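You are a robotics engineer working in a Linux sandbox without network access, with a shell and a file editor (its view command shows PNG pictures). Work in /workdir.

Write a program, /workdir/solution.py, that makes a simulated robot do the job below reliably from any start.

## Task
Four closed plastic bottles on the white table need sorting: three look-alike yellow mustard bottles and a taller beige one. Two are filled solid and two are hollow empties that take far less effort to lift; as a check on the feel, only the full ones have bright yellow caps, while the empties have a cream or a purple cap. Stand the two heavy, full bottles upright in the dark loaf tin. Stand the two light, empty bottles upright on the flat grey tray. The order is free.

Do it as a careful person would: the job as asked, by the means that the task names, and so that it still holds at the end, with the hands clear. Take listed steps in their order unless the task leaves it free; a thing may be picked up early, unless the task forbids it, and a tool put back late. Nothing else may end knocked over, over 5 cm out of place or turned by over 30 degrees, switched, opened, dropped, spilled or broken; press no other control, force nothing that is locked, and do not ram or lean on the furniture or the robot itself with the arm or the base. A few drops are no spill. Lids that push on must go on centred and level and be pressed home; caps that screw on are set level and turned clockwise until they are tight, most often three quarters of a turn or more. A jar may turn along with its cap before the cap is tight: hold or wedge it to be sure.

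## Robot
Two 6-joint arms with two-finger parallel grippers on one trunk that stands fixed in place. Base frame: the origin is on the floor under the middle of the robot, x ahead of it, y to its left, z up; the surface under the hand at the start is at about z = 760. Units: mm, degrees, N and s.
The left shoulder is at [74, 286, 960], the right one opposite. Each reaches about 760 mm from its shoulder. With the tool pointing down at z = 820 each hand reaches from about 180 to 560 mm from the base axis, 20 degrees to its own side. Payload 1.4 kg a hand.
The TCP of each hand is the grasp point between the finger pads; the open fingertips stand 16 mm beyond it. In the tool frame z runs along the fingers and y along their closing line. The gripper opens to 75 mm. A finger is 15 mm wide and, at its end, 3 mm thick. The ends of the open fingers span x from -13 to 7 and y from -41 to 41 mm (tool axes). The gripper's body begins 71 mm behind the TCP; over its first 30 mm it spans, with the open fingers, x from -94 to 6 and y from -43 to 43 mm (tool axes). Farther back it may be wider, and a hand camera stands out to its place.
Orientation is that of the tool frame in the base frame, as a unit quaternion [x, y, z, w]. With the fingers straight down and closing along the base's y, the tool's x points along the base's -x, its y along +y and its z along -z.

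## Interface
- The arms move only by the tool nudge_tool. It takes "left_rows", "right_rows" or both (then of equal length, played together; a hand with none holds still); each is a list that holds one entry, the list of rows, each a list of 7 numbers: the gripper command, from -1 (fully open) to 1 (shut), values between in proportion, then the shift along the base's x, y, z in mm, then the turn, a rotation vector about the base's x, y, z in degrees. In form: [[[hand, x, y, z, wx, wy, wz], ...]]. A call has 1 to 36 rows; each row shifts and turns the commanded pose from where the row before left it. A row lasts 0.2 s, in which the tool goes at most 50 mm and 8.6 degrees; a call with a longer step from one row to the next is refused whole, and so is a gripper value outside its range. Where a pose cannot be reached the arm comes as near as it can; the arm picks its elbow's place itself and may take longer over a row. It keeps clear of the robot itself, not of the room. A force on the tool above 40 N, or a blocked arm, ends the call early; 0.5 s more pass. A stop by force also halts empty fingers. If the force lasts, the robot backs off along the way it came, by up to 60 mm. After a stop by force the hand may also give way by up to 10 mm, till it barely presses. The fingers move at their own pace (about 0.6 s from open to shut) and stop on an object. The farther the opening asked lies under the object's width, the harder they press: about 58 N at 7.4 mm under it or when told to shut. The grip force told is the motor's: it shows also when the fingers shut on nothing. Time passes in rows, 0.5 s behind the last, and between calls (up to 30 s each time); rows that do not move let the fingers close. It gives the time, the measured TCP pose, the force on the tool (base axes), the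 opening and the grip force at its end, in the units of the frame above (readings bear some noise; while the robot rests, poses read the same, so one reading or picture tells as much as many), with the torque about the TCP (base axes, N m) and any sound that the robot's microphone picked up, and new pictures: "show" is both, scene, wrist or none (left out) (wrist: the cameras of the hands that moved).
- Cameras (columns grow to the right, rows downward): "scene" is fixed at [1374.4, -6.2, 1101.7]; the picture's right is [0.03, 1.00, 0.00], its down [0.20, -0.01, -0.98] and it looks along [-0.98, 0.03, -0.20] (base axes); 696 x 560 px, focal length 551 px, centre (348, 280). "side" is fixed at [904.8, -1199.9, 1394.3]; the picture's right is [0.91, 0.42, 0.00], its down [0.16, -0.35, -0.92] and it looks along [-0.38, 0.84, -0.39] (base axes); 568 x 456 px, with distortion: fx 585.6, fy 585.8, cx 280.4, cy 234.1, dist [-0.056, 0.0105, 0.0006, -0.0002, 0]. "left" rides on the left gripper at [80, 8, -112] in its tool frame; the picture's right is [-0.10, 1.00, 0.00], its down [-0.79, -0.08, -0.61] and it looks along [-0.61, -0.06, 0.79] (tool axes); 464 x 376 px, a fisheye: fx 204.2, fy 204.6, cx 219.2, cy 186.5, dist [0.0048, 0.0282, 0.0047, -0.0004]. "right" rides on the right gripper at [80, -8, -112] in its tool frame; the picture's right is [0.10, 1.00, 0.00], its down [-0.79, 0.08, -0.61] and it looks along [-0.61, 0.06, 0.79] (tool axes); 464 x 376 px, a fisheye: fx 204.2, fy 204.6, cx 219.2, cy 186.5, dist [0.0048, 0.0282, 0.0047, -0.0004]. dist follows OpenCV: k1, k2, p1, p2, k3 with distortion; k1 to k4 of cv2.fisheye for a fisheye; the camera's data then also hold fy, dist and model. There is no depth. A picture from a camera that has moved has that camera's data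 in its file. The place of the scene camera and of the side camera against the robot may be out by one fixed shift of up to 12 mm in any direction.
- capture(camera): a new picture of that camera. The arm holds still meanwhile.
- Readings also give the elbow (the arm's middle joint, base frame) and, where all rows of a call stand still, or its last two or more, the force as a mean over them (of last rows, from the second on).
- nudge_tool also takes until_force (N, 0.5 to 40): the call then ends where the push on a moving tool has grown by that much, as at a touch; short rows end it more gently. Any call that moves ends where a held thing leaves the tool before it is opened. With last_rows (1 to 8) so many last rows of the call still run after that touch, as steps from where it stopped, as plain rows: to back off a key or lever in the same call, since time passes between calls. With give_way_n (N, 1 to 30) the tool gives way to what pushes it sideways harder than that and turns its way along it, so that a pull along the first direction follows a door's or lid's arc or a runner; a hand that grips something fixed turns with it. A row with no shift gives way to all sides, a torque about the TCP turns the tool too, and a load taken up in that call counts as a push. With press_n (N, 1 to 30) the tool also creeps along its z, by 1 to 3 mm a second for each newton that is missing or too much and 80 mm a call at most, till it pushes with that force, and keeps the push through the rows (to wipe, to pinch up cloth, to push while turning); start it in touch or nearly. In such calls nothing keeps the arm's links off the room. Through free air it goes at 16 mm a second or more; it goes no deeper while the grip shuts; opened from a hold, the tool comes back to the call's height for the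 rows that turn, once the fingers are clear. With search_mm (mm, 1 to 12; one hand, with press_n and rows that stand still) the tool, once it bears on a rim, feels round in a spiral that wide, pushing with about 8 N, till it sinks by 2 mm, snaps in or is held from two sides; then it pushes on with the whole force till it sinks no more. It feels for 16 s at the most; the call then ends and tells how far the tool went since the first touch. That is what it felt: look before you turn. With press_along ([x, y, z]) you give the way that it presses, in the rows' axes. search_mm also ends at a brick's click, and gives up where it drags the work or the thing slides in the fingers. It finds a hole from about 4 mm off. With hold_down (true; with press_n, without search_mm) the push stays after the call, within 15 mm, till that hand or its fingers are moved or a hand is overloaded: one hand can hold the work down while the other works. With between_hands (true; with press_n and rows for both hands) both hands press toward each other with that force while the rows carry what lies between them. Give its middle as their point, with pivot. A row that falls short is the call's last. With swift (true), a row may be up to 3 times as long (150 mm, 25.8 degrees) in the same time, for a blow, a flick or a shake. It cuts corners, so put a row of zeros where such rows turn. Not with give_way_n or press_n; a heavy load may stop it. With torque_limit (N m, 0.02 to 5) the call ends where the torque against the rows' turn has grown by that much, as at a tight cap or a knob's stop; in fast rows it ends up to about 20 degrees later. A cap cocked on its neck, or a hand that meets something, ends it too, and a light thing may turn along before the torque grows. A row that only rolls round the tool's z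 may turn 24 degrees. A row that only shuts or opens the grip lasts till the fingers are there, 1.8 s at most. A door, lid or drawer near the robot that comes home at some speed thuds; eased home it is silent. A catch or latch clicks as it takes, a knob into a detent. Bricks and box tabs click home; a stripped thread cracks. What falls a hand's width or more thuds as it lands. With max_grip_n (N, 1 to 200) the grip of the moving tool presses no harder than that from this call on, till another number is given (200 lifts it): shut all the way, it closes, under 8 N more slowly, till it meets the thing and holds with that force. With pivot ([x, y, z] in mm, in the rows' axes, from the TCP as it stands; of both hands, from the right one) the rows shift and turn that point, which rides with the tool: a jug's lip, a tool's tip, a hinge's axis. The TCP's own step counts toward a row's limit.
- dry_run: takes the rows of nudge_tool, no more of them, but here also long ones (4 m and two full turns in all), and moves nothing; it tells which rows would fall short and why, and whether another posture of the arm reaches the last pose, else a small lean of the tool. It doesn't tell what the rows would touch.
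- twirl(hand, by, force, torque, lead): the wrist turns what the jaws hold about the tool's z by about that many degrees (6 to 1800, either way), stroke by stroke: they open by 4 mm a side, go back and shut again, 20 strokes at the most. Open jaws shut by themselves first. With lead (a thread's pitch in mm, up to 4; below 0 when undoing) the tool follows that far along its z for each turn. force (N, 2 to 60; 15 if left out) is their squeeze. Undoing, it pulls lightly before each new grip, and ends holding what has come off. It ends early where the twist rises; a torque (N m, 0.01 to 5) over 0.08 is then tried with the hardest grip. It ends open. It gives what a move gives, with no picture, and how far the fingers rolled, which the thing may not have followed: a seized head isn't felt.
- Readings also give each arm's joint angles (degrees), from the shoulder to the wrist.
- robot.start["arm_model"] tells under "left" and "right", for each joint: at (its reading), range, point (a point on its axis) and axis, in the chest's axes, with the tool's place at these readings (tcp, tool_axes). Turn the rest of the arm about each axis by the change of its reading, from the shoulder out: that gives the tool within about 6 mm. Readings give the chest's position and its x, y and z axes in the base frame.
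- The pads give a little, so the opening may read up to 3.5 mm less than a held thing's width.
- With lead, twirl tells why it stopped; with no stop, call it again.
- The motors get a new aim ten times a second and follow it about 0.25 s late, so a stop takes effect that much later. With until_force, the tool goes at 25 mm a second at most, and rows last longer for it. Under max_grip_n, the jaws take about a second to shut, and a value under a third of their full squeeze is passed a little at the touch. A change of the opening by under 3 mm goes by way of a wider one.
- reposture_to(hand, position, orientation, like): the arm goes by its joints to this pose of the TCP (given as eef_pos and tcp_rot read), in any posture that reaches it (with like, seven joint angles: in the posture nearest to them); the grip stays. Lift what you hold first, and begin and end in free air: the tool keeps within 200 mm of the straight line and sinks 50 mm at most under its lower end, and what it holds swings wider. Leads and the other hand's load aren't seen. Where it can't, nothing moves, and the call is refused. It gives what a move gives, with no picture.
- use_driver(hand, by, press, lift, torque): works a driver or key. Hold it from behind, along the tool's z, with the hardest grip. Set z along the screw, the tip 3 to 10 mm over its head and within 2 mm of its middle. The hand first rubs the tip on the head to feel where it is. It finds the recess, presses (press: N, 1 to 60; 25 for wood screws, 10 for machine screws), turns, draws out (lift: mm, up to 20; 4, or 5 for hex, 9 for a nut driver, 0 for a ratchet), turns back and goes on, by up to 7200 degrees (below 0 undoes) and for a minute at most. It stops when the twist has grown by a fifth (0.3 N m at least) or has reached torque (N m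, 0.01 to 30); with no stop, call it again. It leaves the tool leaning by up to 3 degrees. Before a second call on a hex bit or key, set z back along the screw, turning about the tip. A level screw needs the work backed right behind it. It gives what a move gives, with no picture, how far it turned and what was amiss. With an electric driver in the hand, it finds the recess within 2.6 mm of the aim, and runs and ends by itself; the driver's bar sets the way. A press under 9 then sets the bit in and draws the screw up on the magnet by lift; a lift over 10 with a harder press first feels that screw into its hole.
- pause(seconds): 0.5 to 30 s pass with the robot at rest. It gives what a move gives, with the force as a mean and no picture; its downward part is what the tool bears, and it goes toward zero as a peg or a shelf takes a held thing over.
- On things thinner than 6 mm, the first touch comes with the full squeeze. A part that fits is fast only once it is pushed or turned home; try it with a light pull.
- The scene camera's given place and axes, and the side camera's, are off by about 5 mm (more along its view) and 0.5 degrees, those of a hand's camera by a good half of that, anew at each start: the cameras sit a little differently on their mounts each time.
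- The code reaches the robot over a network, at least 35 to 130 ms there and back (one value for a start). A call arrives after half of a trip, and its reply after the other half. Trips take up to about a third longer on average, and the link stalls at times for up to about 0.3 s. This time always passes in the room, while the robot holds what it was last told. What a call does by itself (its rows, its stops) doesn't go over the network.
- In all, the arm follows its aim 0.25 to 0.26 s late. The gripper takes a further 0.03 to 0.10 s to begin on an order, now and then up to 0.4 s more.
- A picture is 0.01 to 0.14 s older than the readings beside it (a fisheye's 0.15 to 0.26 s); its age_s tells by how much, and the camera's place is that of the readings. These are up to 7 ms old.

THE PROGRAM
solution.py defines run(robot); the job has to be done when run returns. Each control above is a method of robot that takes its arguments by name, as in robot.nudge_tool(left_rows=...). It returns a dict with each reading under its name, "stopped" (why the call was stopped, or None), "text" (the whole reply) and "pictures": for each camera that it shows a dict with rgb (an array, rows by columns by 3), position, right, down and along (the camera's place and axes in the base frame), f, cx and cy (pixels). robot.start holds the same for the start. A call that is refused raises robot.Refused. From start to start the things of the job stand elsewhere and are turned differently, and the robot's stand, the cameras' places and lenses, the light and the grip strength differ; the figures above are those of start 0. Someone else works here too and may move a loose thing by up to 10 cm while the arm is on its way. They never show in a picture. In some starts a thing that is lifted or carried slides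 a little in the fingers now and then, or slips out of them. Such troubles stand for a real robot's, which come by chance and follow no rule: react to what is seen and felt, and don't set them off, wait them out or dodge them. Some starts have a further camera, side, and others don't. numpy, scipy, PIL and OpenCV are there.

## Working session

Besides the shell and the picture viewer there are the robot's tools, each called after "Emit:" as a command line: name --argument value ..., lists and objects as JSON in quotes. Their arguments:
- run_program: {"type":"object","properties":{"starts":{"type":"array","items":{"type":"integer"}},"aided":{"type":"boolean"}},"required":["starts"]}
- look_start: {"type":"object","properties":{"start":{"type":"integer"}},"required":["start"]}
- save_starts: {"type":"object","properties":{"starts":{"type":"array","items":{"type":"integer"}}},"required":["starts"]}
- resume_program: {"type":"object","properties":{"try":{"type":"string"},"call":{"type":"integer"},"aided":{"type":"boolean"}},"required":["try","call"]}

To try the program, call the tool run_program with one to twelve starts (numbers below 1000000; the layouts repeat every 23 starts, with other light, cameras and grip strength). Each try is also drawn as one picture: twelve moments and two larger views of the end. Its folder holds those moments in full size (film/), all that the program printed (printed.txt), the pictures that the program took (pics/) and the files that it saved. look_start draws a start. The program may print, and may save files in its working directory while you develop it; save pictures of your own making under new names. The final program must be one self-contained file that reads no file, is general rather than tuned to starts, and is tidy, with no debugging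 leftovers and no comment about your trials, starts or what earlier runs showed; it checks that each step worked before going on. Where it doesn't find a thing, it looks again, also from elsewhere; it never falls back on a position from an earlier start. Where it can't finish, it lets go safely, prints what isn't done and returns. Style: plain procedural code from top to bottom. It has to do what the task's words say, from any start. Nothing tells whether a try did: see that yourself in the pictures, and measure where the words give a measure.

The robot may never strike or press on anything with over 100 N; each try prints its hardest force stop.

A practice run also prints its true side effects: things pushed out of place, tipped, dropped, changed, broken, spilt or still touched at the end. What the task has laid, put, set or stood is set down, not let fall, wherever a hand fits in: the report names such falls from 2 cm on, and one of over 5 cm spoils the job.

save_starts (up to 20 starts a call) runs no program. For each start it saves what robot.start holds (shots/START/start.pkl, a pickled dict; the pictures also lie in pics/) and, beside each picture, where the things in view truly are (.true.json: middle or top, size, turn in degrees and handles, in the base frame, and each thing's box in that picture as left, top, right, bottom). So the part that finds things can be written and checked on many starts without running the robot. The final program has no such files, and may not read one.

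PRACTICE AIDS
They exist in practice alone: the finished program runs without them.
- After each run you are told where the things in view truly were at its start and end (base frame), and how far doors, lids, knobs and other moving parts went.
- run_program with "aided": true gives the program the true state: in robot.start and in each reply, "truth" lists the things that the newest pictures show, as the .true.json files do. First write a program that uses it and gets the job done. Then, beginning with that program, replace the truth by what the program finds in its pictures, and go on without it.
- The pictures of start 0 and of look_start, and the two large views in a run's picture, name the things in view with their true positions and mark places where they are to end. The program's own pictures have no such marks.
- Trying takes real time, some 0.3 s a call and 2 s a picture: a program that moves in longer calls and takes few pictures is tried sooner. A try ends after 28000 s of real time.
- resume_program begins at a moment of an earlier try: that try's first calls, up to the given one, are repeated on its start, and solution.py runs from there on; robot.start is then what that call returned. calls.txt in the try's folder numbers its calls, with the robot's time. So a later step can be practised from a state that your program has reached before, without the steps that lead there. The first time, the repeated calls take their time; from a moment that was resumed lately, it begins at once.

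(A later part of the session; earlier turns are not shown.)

```bash
cd /workdir/dev; cat p4_plan.py p5_job.py
```

```text
# ---------------------------------------------------------------- planning

HOVER = 65  # height over a grasp from which the open hand comes down
CARRY = 30  # height of a carried bottle over the table
ENTRY = {"tin": 92, "tray": 42, "table": CARRY}  # height over its spot from which a bottle comes down
SNUGNESS = {"tin": 2.5, "tray": 0.6, "table": 0.6}


def penalty(slack):
    """Small for ample slack (mm), 1 for none, and more for less."""
    room = np.maximum(slack, 0)
    return 0.9 * np.exp(-room / 10) + 0.1 * np.exp(-room / 35) - np.minimum(slack, 0) / 3


def arm_cost(world, hand, T, opening, obstacles, margin=0):
    """How near the arm comes to its joints' ends, to things and to the robot at tool poses T."""
    angles = solve_arm(hand, T)[0] - world[hand]["faults"][6:12]
    spare = np.minimum(angles - JOINT_LOW, JOINT_HIGH - angles) * [3, 3, 1.2, 3, 3, 3]
    middles, radii = arm_balls(hand, T, opening)
    other = HANDS[hand == "left"]
    other_middles, other_radii = arm_balls(other, true_pose(world, other), 75)
    to_other = (cdist(middles.reshape(-1, 3), other_middles) - other_radii).min(1).reshape(middles.shape[:-1])
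    to_trunk = np.where(np.arange(len(radii)) < 14, middles[..., 0] - 70, 500)
    gaps = np.min([distance_to(obstacles, middles), to_other - 15, to_trunk, middles[..., 2] - TABLE], 0) - radii
    return penalty(spare).sum(-1) + penalty(gaps.min(-1) - margin)


def body_points(bottle):
    return MESHES[bottle["kind"]]["points"][2::3, ::2].reshape(-1, 3)


def place_for(world, bottle):
    return world["things"][1 if bottle["full"] else 0]


def is_placed(world, bottle):
    """Whether the bottle has been set down with all of its foot on the floor of its place."""
    place = place_for(world, bottle)
    foot = to_base(inv(place["pose"]) @ bottle["pose"], MESHES[bottle["kind"]]["points"][1])
    return is_upright(bottle["pose"]) and outside_oblong(foot, *HOLLOW[place["kind"]]).max() < 6 and not bottle["dropped"]


def waiting(world):
    return [bottle for bottle in world["things"][2:] if not is_placed(world, bottle)]


def stopover_for(world, bottle):
    """The part of the bare table from which a bottle is most easily taken to its place."""
    return {"kind": "table", "pose": upright(np.mean(world["band"]), 200 if bottle["full"] else -60, 0, -FLOOR)}


def grasp_poses(hand, bottle, swing, lean):
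    """Tool poses with the fingertips round the cap, swung aside from the straight line from the shoulder."""
    x, y, z = bottle["pose"][:3, 3]
    heading = swing + np.degrees(np.arctan2(y - FOOT[hand][1], x - FOOT[hand][0]))
    beyond = np.interp(lean, [25, 40, 60, 90], [3, 5, 8, 13]) * (1.6 if bottle["kind"] == "tall" else 1)
    T = tool_pose(np.stack([x + beyond * np.cos(np.radians(heading)), y + beyond * np.sin(np.radians(heading)),
                            z + GRIP_HEIGHT[bottle["kind"]] + 0 * lean, heading, 0 * lean, lean], -1))
    return T @ pose(-FINGERTIP * [1, 0, 1], np.eye(3))


def spot_poses(numbers):
    """A standing bottle's poses in the frame of its place, for shifts along and across it and a turn."""
    return pose(numbers * [1, 1, 0] + FLOOR * UP, turn(numbers[..., 2:] * UP))


def spot_range(place):
    a, b, _ = HOLLOW[place["kind"]]
    return np.array([a - 40, b - 30, 200])


def spot_cost(world, hand, bottle, place, spots, hold):
    """How awkward it is to stand the bottle on these spots of the place and to let go of it."""
    others = [thing for thing in world["things"] if thing is not bottle]
    T = place["pose"] @ spots
    tool, snugness = T @ inv(hold), SNUGNESS[place["kind"]]
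    cost = sum(arm_cost(world, hand, raised(tool, height), 75, others)
               for height in (0, max(HOVER, ENTRY[place["kind"]])))
    foot = to_base(spots, MESHES[bottle["kind"]]["points"][2])
    cost += penalty(-snugness * outside_oblong(foot, *HOLLOW[place["kind"]]).max(-1))
    neighbours = [thing for thing in others if thing is not place]
    cost += penalty(0.8 * snugness * distance_to(neighbours, to_base(T, body_points(bottle))).min(-1))
    offset = T[..., :2, 3] - place["pose"][:2, 3]
    if place["kind"] == "table":
        return cost + 0.003 * norm(offset, axis=-1)
    for partner in waiting(world):
        if partner is not bottle and partner["full"] == bottle["full"]:
            approach = [150, partner["pose"][1, 3]] - place["pose"][:2, 3]
            cost += 0.6 * penalty(snugness * (2 * norm(offset, axis=-1) - 94))
            cost += 0.002 * (offset @ approach / norm(approach) + HOLLOW[place["kind"]][1])
    return cost + 0.0003 * norm(offset, axis=-1)


def plan_transfer(world, hand, bottle, place):
    """The grasp, in the bottle's frame, that suits both its pick-up and its set-down, and its cost."""
    others = [thing for thing in world["things"] if thing is not bottle]

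    def cost(numbers):
        swing, lean = numbers[:, 0], numbers[:, 1]
        grasp = grasp_poses(hand, bottle, swing, lean)
        return (sum(arm_cost(world, hand, raised(grasp, height), 75, others) for height in (0, HOVER))
                + spot_cost(world, hand, bottle, place, spot_poses(numbers[:, 2:]), inv(grasp) @ bottle["pose"])
                + 0.2 * ((lean - 48) / 35) ** 2 + 0.15 * (swing / 60) ** 2)

    reach = spot_range(place)
    numbers, least = evolve(cost, np.r_[-75, 28, -reach], np.r_[75, 88, reach], 400)
    return inv(bottle["pose"]) @ grasp_poses(hand, bottle, numbers[0], numbers[1]), least


def plan_spot(world, hand, place):
    """The best spot of the place for the bottle as the hand holds it, and its cost."""
    bottle, hold, reach = world[hand]["held"], world[hand]["hold"], spot_range(place)
    numbers, least = evolve(lambda numbers: spot_cost(world, hand, bottle, place, spot_poses(numbers), hold),
                            -reach, reach, 300)
    return spot_poses(numbers), least


def plan_route(world, hand, goal):
    """Tool poses that lead to the goal clear of everything; a held bottle stays upright and low."""
    bottle = world[hand]["held"]
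    obstacles = [thing for thing in world["things"] if thing is not bottle]
    straight = np.linspace(tool_numbers(true_pose(world, hand)), tool_numbers(goal), 4)
    blend = np.array([np.interp(np.linspace(0, 3, 31), range(4), corner) for corner in np.eye(4)]).T

    def corners(numbers):
        return straight + np.pad(numbers.reshape(-1, 2, 6), ((0, 0), (1, 1), (0, 0)))

    def cost(numbers):
        path = blend @ corners(numbers)
        T = tool_pose(path)
        toll = 0.06 + arm_cost(world, hand, T, 36 if bottle else 75, obstacles, 12)
        if bottle:
            points = to_base(T @ world[hand]["hold"], body_points(bottle))
            height = points[..., 2].min(-1) - TABLE
            toll += penalty(distance_to(obstacles, points).min(-1) - 10) + penalty(2 * (height - 18))
            toll += 0.003 * height + 0.005 * np.abs(path[..., 0] - np.clip(path[..., 0], *world["band"]))
        lengths = norm(np.diff(path, axis=1) * [1, 1, 1, 2, 2, 2], axis=2)
        return ((toll[:, 1:] + toll[:, :-1]) * lengths).sum(1)

    reach = np.tile([220, 220, 200, 60, 0, 0 if bottle else 35], 2)
    return list(tool_pose(corners(evolve(cost, -reach, reach, 80)[0])[0, 1:]))


# ---------------------------------------------------------------- moving

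# Tool poses of the left hand, high over everything: x, y, z, heading, roll, lean. The right hand's are mirrored.
PARK = [370, 380, 1130, -15, 0, 40]
VIEWPOINTS = [[380, 190, 1130, -10, 0, 38], [450, 150, 1150, 10, 0, 50], [340, 260, 1170, -30, 0, 48]]
AWKWARD = 2.5  # a plan that costs more is not carried out


def for_hand(hand, numbers):
    return tool_pose(np.multiply(numbers, [1, SIDE[hand], 1, SIDE[hand], SIDE[hand], 1]))


def on_cap(world, hand):
    return 28 < world["reading"][hand + "_opening"] < 42


def part_with(world, hand, dropped):
    """Note that the hand holds nothing any more, and that its bottle should stand under it."""
    arm = world[hand]
    T = standing(world["things"], arm["held"]["kind"], true_pose(world, hand) @ arm["hold"])
    arm["held"].update(pose=T, dropped=dropped)
    arm.update(held=None, hold=np.eye(4), load=0.0)


def send(world, hand, steps, still=2):
    """Play the steps and then hold still; tell whether nothing stopped the hand or slipped out of it."""
    rows = [[world[hand]["grip"]] + [float(value) for value in step] for step in list(steps) + [[0] * 6] * still]
    for first in range(0, len(rows), 36):
        try:
            world["reading"] = world["robot"].nudge_tool(**{hand + "_rows": [rows[first:first + 36]]}, show="none")
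        except world["robot"].Refused as refusal:
            print("A move was refused:", refusal)
            return False
        if world[hand]["held"] and not on_cap(world, hand):
            print("A bottle has slipped out of the", hand, "hand.")
            part_with(world, hand, dropped=True)
            return False
        if world["reading"]["stopped"]:
            return False
    return True


def move(world, hand, waypoints, pace=30):
    """Go through true tool poses at this pace (mm a row), aiming off by what the load bends the arm."""
    path = [read_pose(world, hand)]
    for waypoint in waypoints:
        start, goal = path[-1], as_read(world, hand, waypoint)
        gap = step_between(start, goal)
        count = int(max(norm(gap[:3]), 5 * norm(gap[3:])) / pace) + 1
        path += list(tool_pose(np.linspace(tool_numbers(start), tool_numbers(goal), count + 1)[1:]))
    aims = [moved(T, -sag(hand, T, world[hand]["load"])) for T in path]
    return send(world, hand, map(step_between, aims, aims[1:]))


def reach(world, hand, goal):
    """Move slowly to a true tool pose and make up for what friction leaves undone; tell whether it got there."""
    for _ in range(4):
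        if not move(world, hand, [goal], 10):
            return False
        miss = step_between(true_pose(world, hand), goal)
        if norm(miss[:3]) < 2 and norm(miss[3:]) < 1.2:
            break
    return norm(miss[:3]) < 12


def travel(world, hand, goal):
    return move(world, hand, plan_route(world, hand, goal), 16 if world[hand]["held"] else 30)


def grip(world, hand, command):
    world[hand]["grip"] = command
    return send(world, hand, [], still=5)


def bear(world, hand, load):
    """Take up or give up a load without moving the hand."""
    change = sag(hand, read_pose(world, hand), world[hand]["load"] - load)
    world[hand]["load"] = load
    return send(world, hand, [change / 4] * 4)


def heft(world, hand):
    """The downward pull on the hand, or None; friction cancels between a move up and a move down."""
    forces = []
    for rise in (6, -6):
        if not send(world, hand, [[0, 0, rise, 0, 0, 0]] * 3, still=4):
            return None
        forces.append(world["reading"].get(hand + "_mean force", world["reading"][hand + "_contact_force"])[2])
    return -np.mean(forces)


def home_in(world, hand, anchor, relative, heights):
    """Bring the tool, or what it holds, down by these heights to a pose on the anchor, looking at each."""
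    arm = world[hand]
    for height in heights + heights[-1:] * 3:
        if not (reach(world, hand, raised(anchor["pose"] @ relative, height) @ inv(arm["hold"])) and look(world)):
            return False
        miss = step_between(true_pose(world, hand) @ arm["hold"], raised(anchor["pose"] @ relative, heights[-1]))
        if norm(miss[:3]) < 2.8 and norm(miss[3:]) < 2:
            return True
    return norm(miss[:3]) < 5 and norm(miss[3:]) < 5


def lift(world, hand):
    """Take the held bottle's weight and raise it straight up, clear of what it stands on or in."""
    bottle, tool = world[hand]["held"], true_pose(world, hand)
    T = tool @ world[hand]["hold"]
    rise = max(TABLE + ENTRY[ground_under(world["things"], T)] - T[2, 3], 0)
    return bear(world, hand, FULL_WEIGHT if bottle["full"] else EMPTY_WEIGHT) and reach(world, hand, raised(tool, rise))


def clearance(world, hand):
    """The height of the held bottle's lowest point over what it will stand on."""
    kind, T = world[hand]["held"]["kind"], true_pose(world, hand) @ world[hand]["hold"]
    return to_base(T, MESHES[kind]["points"][1])[:, 2].min() - standing(world["things"], kind, T)[2, 3]


def set_down(world, hand):
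    """Lower the held bottle and take its weight off the arm; tell whether it is seen to stand upright."""
    lowered = raised(true_pose(world, hand), -clearance(world, hand))
    if not (move(world, hand, [lowered], 4) and bear(world, hand, 0.0)):
        return False
    for tolerance in (1, 1.5, 2, 2.5, 3, 4):
        if not send(world, hand, [[0, 0, -(max(clearance(world, hand), 0) + 3) / 3, 0, 0, 0]] * 3):
            return False
        look(world)
        if clearance(world, hand) < tolerance:
            return tilt_of(world[hand]["held"]["pose"]) < 6
    return False


def let_go(world, hand):
    """Open the fingers and rise clear."""
    if world[hand]["held"]:
        part_with(world, hand, dropped=False)
    grip(world, hand, OPEN)
    clear = raised(true_pose(world, hand), HOVER + 5)
    if not reach(world, hand, clear):
        reach(world, hand, clear)


# ---------------------------------------------------------------- the job

def survey(world):
    """Look at the table from one place after another till all six things are found; tell whether they are."""
    earlier = {hand: [make_view(world, hand, world["robot"].start["pictures"][hand])] for hand in HANDS}
    for viewpoint in VIEWPOINTS:
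        views = []
        for hand in HANDS:
            for numbers in (viewpoint, PARK):
                move(world, hand, [for_hand(hand, numbers)])
                views.append(take_view(world, hand))
            calibrate_mount(world[hand], earlier[hand] + views[-2:])
        views += [take_view(world, name) for name in world["cameras"] if name not in HANDS]
        for view in views:
            guess_camera(world, view)
        world["things"] = find_all(views)
        if not doubtful(views, world["things"], 0.5, 60) and conclude(world, views):
            return True
    world["things"] = []
    return False


def choose_transfer(world):
    """The easiest next move of a bottle, by way of the table if need be: hand, bottle and grasp, or None."""
    for destination in (place_for, stopover_for):
        options = [(*plan_transfer(world, hand, bottle, destination(world, bottle)), hand, bottle)
                   for bottle in waiting(world) for hand in HANDS if is_upright(bottle["pose"])]
        options = [option for option in options if option[1] < AWKWARD]
        if options:
            grasp, _, hand, bottle = min(options, key=lambda option: option[1] + 0.2 * option[3]["tries"])
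            return hand, bottle, grasp
    return None


def pick_up(world, hand, bottle, grasp):
    """Take the bottle by its cap, lift it and weigh it against the empty hand."""
    bottle["tries"] += 1
    unladen = heft(world, hand) if travel(world, hand, raised(bottle["pose"] @ grasp, HOVER)) else None
    if unladen is None or not home_in(world, hand, bottle, grasp, [HOVER, 30, 0]):
        return
    if not (grip(world, hand, SHUT) and on_cap(world, hand)):
        return
    world[hand].update(held=bottle, hold=inv(true_pose(world, hand)) @ bottle["pose"])
    laden = heft(world, hand) if lift(world, hand) else None
    if laden is not None:
        bottle["weight"] = laden - unladen
        judge_bottles(world)


def deliver(world, hand):
    """Carry the held bottle to its place, or failing that to a stopover, and stand it there."""
    arm, bottle = world[hand], world[hand]["held"]
    for attempt in range(7):
        look(world)
        place = place_for(world, bottle)
        spot, cost = plan_spot(world, hand, place)
        if cost > AWKWARD or attempt >= 5:
            place = stopover_for(world, bottle)
            spot, _ = plan_spot(world, hand, place)
        entry = ENTRY[place["kind"]]
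        heights = [entry, 80, 40, 12] if place["kind"] == "tin" else [entry, 12]
        arrived = travel(world, hand, raised(place["pose"] @ spot, entry) @ inv(arm["hold"]))
        if arrived and home_in(world, hand, place, spot, heights) and set_down(world, hand):
            return
        if arm["held"]:
            lift(world, hand)
        if not arm["held"]:
            return
    set_down(world, hand)


def sort_bottles(world):
    """Move one bottle after another till none is left that can be moved, and end with both hands parked."""
    working = None
    for _ in range(16):
        choice = choose_transfer(world) if all(thing["sure"] for thing in world["things"]) else None
        if working and (choice is None or choice[0] != working):
            travel(world, working, for_hand(working, PARK))
            working = None
        elif choice is None:
            if all(thing["sure"] for thing in world["things"]) or not survey(world):
                return
        if choice:
            working = choice[0]
            pick_up(world, *choice)
            if world[working]["held"]:
                deliver(world, working)
            let_go(world, working)
        look(world)
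    if working:
        travel(world, working, for_hand(working, PARK))


def run(robot):
    world = new_world(robot)
    for hand in HANDS:
        x, y, z, heading, _, _ = tool_numbers(read_pose(world, hand))
        move(world, hand, [tool_pose([x, y, max(z, 1015), heading, 0, 3]), tool_pose([x, y, 1055, heading, 0, 14])])
    if survey(world):
        depths = [thing["pose"][0, 3] for thing in world["things"]]
        world["band"] = min(depths), max(depths)
        sort_bottles(world)
    if not world["things"]:
        print("Not done: the tray, the tin and four standing bottles can't all be made out.")
    for bottle in waiting(world):
        print(f"Not done: the {bottle['kind']} bottle at {bottle['pose'][:2, 3].round()} doesn't stand",
              "in the tin." if bottle["full"] else "on the tray.")
```

```bash
cd /workdir/dev; cat p9_debug.py mk.sh scan.py; cmp <(cat p1_head.py p2_see.py p3_look.py p4_plan.py p5_job.py) core.py && echo same
```

```text
# ================= development logging
import pickle, time, traceback, os
np.set_printoptions(precision=1, suppress=True, linewidth=200)
LOG = []
import builtins
_out = None
def dprint(*a):
    global _out
    if _out is None: _out = open('debug.txt', 'w')
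    builtins.print(*a, file=_out, flush=True)
T0 = time.time()
class Spy:
    def __init__(s, robot):
        s.r = robot; s.start = robot.start; s.Refused = robot.Refused; s.n = 0
    def __getattr__(s, name):
        f = getattr(s.r, name)
        def g(**k):
            r = f(**k); s.n += 1; LOG.append((name, k, r))
            if name == 'nudge_tool':
                for h in HANDS:
                    if h + '_rows' in k:
                        rows = np.array(k[h + '_rows'][0])
                        odd = [l for l in r['text'].split('\n') if 'reach' in l or 'sound' in l]
                        dprint(f"      #{s.n} t{r['time']:.0f} {h[0]} g{rows[0,0]:.0f} n{len(rows)} d{rows[:,1:].sum(0)} p{r[h+'_eef_pos']} F{r.get(h+'_mean force')} op {r[h+'_opening']}", 'STOP ' + str(r['stopped']) if r['stopped'] else '', odd or '')
            return r
        return g
def brief(t):
    T = t['pose']; return f"{t['kind'][:4]}{'F' if t.get('full') else ''}({T[0,3]:.0f},{T[1,3]:.0f},{T[2,3]-TABLE:.1f};{yaw_of(T):.0f},{tilt_of(T):.1f})"
def short(v):
    if isinstance(v, dict): return brief(v) if 'kind' in v else ''
    if isinstance(v, np.ndarray) and v.shape == (4, 4): return str(tool_numbers(v))
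    if isinstance(v, (list, tuple)): return '[' + ' '.join(short(x) for x in v[:8]) + ']'
    if isinstance(v, float): return f'{v:.2f}'
    return str(v)[:60]
def traced(f):
    def g(*a, **k):
        dprint(f'> {f.__name__}', *[short(x) for x in a], f'[{time.time()-T0:.0f}s]')
        r = f(*a, **k)
        if r is not None: dprint(f'< {f.__name__}', short(r))
        return r
    return g
for _n in 'survey choose_transfer pick_up deliver set_down let_go home_in travel heft plan_spot lift'.split():
    if _n in globals(): globals()[_n] = traced(globals()[_n])
_trial = trial
_trials = []
def trial(views, things, number, change):
    r = _trial(views, things, number, change); _trials.append((number if change else -1, r[1])); return r
_settle = settle
def settle(views, things):
    del _trials[:]; _settle(views, things)
    if len(_trials) > 1:
        ns = sorted(set(n for n, _ in _trials))
        dprint('   TRIALS', len(_trials), {n: round(max(m for k, m in _trials if k == n)) for n in ns}, 'RELOCATE' if max(m for _, m in _trials) >= _trials[0][1] + 10 else '')
_conclude = conclude
STATES = []
def conclude(world, views):
    things = world['things']; S = [support([v], things) for v in views]; h, c = np.sum(S, 0); n = world['robot'].n
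    prior = {k: dict(world[k]) for k in world['cameras']}; seen = [dict(t) for t in things]
    ok = _conclude(world, views)
    dprint(f'   look #{n}', '' if ok else 'UNSURE', ' '.join(f'{brief(t)}{a:.0f}/{b:.0f}' for t, a, b in zip(things, h, c)))
    for v, (a, b) in zip(views, S):
        if v['name'] in HANDS:
            M = inv(world[v['name']]['mount']); d = step_between(v['guess'] @ M, v['pose'] @ M)
            if norm(d) > 1 or v['pose'][2, 3] < 1150: dprint('        ', v['name'], f'{a.sum():.0f}/{b.sum():.0f}', 'news', d, 'tool', tool_numbers(v['pose'] @ M), 'slide %s' % step_between(prior[v['name']]['hold'], world[v['name']]['hold']) if world[v['name']]['held'] else '')
    tr = {}
    for e in LOG[-len(views):]:
        for t in e[2].get('truth', []):
            if t['name'].endswith(('bottle', 'tin', 'tray')): tr[t['name']] = t
    if tr: dprint('         TRUTH', ' '.join(f"{k[:5]}({t.get('centre', t.get('top'))},{t['yaw']},{t.get('tilt')})".replace('.0', '').replace(' ', '') for k, t in sorted(tr.items())))
    STATES.append((n, seen, [{k: v[k] for k in ('name', 'pose', 'guess')} for v in views], prior))
    return ok
_cal = calibrate_mount
def calibrate_mount(camera, views):
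    b = camera['mount'][:3, 3].copy(); _cal(camera, views); dprint('   mount', camera['mount'][:3, 3] - b)
_judge = judge_bottles
_last = [None]
def judge_bottles(world):
    _judge(world); w = [round(float(t.get('weight', 0)), 1) for t in world['things'][2:]]
    if w != _last[0]: dprint('   judge', w, [round(float(t.get('paleness', 0)), 2) for t in world['things'][3:]], [t['full'] for t in world['things'][2:]])
    _last[0] = w
_run = run
def run(robot):
    try: _run(Spy(robot))
    except Exception: print(traceback.format_exc()); dprint(traceback.format_exc())
    dprint('real time', time.time() - T0)
    pickle.dump((robot.start, LOG, STATES), open('log.pkl', 'wb'))
cd /workdir/dev; cat p1_head.py p2_see.py p3_look.py p4_plan.py p5_job.py > core.py
if [ "$1" = final ]; then cp core.py ../solution.py; else cat core.py p9_debug.py > ../solution.py; fi
python3 -c "import sys;sys.path.insert(0,'..');import solution" && wc -l core.py
import sys,re,glob,numpy as np
for d in sorted(sum([glob.glob('/workdir/runs/%03d_start*'%int(a)) for a in sys.argv[1:]],[]),key=lambda d:(d.split('_')[0],int(d.split('start')[1]))):
    try: L=open(d+'/debug.txt').read().split('\n')
    except OSError: continue
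    ev=[];n=0;tr=sum('TRIALS' in l for l in L);fn=''
    for l in L:
        m=re.search(r'#(\d+)',l);n=m.group(1) if m else n
        if l.startswith('> '): fn=l.split()[1]
        if 'STOP' in l: ev.append(f"#{n} {fn} STOP {l.split('):')[1][:22]} z{l.split('p[')[1].split(']')[0].split(',')[2]}")
        if 'UNSURE' in l: ev.append(f'#{n} UNSURE')
        if 'RELOCATE' in l: ev.append(f'#{n} RELOC')
        if l.endswith('False') and l.startswith('<'): ev.append(f'#{n} {l[2:]}')
        if 'Traceback' in l: ev.append('CRASH')
        if 'slide [' in l:
            v=np.array(l.split('slide [')[1].split(']')[0].split(),float)
            if np.linalg.norm(v[:3])>3 or np.linalg.norm(v[3:5])>3: ev.append(f'#{n} {fn} slide {v}')
    print(d.split('/')[-1],'picks',sum(l.startswith('> pick_up') for l in L),'trials',tr,'|','; '.join(ev))
same
```

```bash
cd /workdir/runs; for s in "28 45" "33 38" "35 9"; do set -- $s; echo == $1; grep -n -B14 -A6 RELOCATE 012_start$1/debug.txt | cut -c1-260; done
```

```text
== 28
50-      #38 t80 r g1 n5 d[0. 0. 0. 0. 0. 0.] p[492.7, 189.7, 989.1] F[-3.3, -3.12, 0.42] op 36.0  
51-> lift  right [268s]
52-      #39 t82 r g1 n6 d[ 1.8  2.1 10.5  1.3 -1.1  0. ] p[493.5, 190.3, 989.8] F[-1.06, -0.69, -0.2] op 36.0  
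53-      #40 t83 r g1 n5 d[-1.  -1.  29.3 -0.3  0.3  0. ] p[493.5, 189.3, 1003.9] F[-2.96, -2.86, -3.15] op 36.0  
54-      #41 t85 r g1 n4 d[-0.9  0.1 15.3  0.9 -0.9  0.2] p[493.5, 190.4, 1010.8] F[-0.86, -0.66, -4.29] op 36.0  
55-      #42 t86 r g1 n3 d[-0.9 -0.9  8.4  0.7 -0.6  0.1] p[493.1, 189.6, 1025.0] F[4.58, 5.33, -0.14] op 36.0  
56-      #43 t87 r g1 n3 d[-0.3  0.  -5.9 -0.4  0.3  0.1] p[493.1, 189.4, 1023.0] F[2.67, 2.75, -0.68] op 36.0  
57-< lift True
58-> heft  right [273s]
59-      #44 t89 r g1 n7 d[ 0.  0. 18.  0.  0.  0.] p[492.8, 189.5, 1035.8] F[-1.46, -1.59, -3.32] op 36.0  
60-      #45 t91 r g1 n7 d[  0.   0. -18.   0.   0.   0.] p[492.1, 188.5, 1021.2] F[4.58, 5.05, 0.33] op 36.0  
61-< heft 1.49
62-   judge [1.1, 0.0, 0.0, 0.0] [0.18, 0.64, 0.18] [False, True, False, True]
63-> deliver  right [276s]
64:   TRIALS 17 {-1: 683, 7: 696} RELOCATE
65-   look #49  tray(481,-185,0.0;4,0.0)218/233 tin(471,590,0.0;29,0.0)176/218 tall(492,191,31.2;-18,0.2)253/354 mustF(498,408,0.0;172,0.0)243/267 must(686,334,0.0;-40,0.0)235/253 mustF(381,391,0.0;-104,0.0)188/218
66-         right 155/290 news [-0.  -0.3 -0.4 -0.2 -0.2  0.1] tool [ 493.2  193.3 1024.2   48.5   -0.4   71.2] slide [0.5 0.8 0.2 0.1 0.  0.2]
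67-         TRUTH clean([486,190,912],163,0) honey([681,332,840],-40,0) loaf([466,588,795],29,0) mild([376,389,840],75,0) musta([493,406,840],-6,0) objec([474,-182,771],4,0)
68-> plan_spot  right tray(481,-185,0.0;4,0.0) [349s]
69-< plan_spot [[  83.9  -20.     4.   -89.9    0.  -180. ] 0.29]
70-> travel  right [ 567.8 -198.4 1039.   -18.6   -0.3   71.3] [353s]
== 33
42-< home_in True
43-      #32 t65 r g1 n5 d[0. 0. 0. 0. 0. 0.] p[412.6, -0.2, 1000.2] F[0.04, 0.32, 2.48] op 36.1  
44-> lift  right [242s]
45-      #33 t67 r g1 n6 d[ 2.5  2.1  6.5  0.9 -1.   0. ] p[413.0, 0.3, 1000.5] F[-0.69, -0.06, 1.15] op 36.1  
46-      #34 t69 r g1 n5 d[-0.5 -0.5 29.8 -0.2  0.1 -0.1] p[412.6, -0.3, 1018.8] F[-0.53, 0.04, -3.23] op 36.1  
47-      #35 t71 r g1 n4 d[ 0.1  0.2 11.6  0.7 -0.9 -0. ] p[412.8, -0.4, 1028.0] F[0.08, 0.88, -3.65] op 36.1  
48-      #36 t72 r g1 n3 d[-0.1  0.4  2.3  0.3 -0.6  0. ] p[412.1, -0.5, 1031.1] F[2.37, 2.02, -1.51] op 36.1  
49-< lift True
50-> heft  right [247s]
51-      #37 t74 r g1 n7 d[ 0.  0. 18.  0.  0.  0.] p[412.9, -0.2, 1049.1] F[0.54, 0.49, -2.65] op 36.1  
52-      #38 t76 r g1 n7 d[  0.   0. -18.   0.   0.   0.] p[412.7, 0.3, 1037.4] F[2.06, 2.13, 1.11] op 36.1  
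53-< heft 0.77
54-   judge [0.5, 0.0, 0.0, 0.0] [0.64, 0.18, 0.18] [False, False, True, True]
55-> deliver  right [250s]
56:   TRIALS 3 {-1: 777, 2: 802} RELOCATE
57-   look #42  tray(527,-294,0.0;-72,0.0)323/366 tin(433,408,0.0;55,0.0)189/200 tall(413,2,23.7;-86,2.5)308/344 must(667,80,0.0;-135,0.0)252/278 mustF(333,136,0.0;-59,0.0)224/237 mustF(529,192,0.0;-59,0.0)132/140
58-         right 310/339 news [-0.3 -0.2 -0.1 -0.1  0.1  0.1] tool [ 412.1   -5.  1032.8   46.    -0.    54.2] slide [ 6.5  5.5 13.6 -3.9 -1.9 -1.7]
59-         TRUTH clean([412,0,905],-85,2) honey([668,83,840],-136,0) loaf([435,410,795],-125,0) mild([334,139,840],-60,0) musta([531,195,840],-59,0) objec([528,-292,771],108,0)
60-> plan_spot  right tray(527,-294,0.0;-72,0.0) [266s]
61-< plan_spot [[  80.4   16.9    4.   -84.9    0.  -180. ] 0.26]
62-> travel  right [ 572.1 -366.4 1055.2  -24.7   -1.1   52. ] [268s]
== 35
1-      #1 t2 l g-1 n5 d[  0.    0.   40.6  -0.3 -13.5  -0. ] p[300.8, 254.9, 1051.4] F[0.01, 1.21, -1.48] op 75.0  
2-      #2 t4 r g-1 n9 d[  0.    0.  170.6  -0.2 -14.   -0. ] p[398.1, -298.2, 1054.2] F[2.82, 0.27, 2.33] op 74.8  
3-> survey  [2s]
4-      #3 t6 l g-1 n7 d[ 79.2 -64.8  78.5  -2.1 -25.   -9.8] p[380.3, 191.2, 1131.7] F[-1.9, 1.31, -3.19] op 75.0  
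5-      #5 t9 l g-1 n9 d[-10.3 188.8  -1.7  -0.1  -1.6  -5.5] p[371.8, 378.6, 1131.6] F[-2.02, -1.74, -4.48] op 75.0  
6-   mount [0.4 1.2 1.1]
7-      #7 t11 r g-1 n7 d[-18.  107.9  76.    2.1 -24.3   9.3] p[379.3, -190.4, 1129.9] F[1.69, -0.06, 1.6] op 74.8  
8-      #9 t14 r g-1 n9 d[  -9.3 -189.6    0.1    0.7   -1.9    5.1] p[369.5, -378.9, 1130.7] F[-2.33, 2.32, -4.82] op 74.8  
9-   mount [3.3 1.9 2.4]
10:   TRIALS 11 {-1: 967, 4: 1092} RELOCATE
11-   judge [0.0, 0.0, 0.0, 0.0] [0.64, 0.19, 0.16] [False, False, True, True]
12-   look #12  tray(494,-124,0.0;-1,0.0)461/595 tin(457,490,0.0;-1,0.0)219/268 tall(444,100,0.0;12,0.0)535/604 must(709,96,0.0;-127,0.0)344/358 mustF(337,363,0.0;-167,0.0)229/243 mustF(493,221,0.0;83,0.0)229/245
13-         left 321/335 news [-4.9  6.3 -4.5  0.4  2.3  1. ] tool [ 375.4  197.5 1127.2   -8.5   -0.2   36.1] 
14-         left 306/334 news [-5.9 -2.5 -4.2 -1.9  2.   1.2] tool [ 365.9  376.1 1127.4  -13.8   -1.8   39.3] 
15-         right 248/314 news [-5.7 -3.3  9.8 -0.2 -0.4  2.6] tool [ 373.6 -193.7 1139.7   12.5   -0.5   38.4] 
16-         right 242/285 news [-1.6 -1.6  5.  -0.1 -1.6  2.6] tool [ 367.9 -380.5 1135.7   17.3   -0.9   42. ] 
```

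```bash
cd /workdir/dev; sh mk.sh
```

```text
1188 core.py
```

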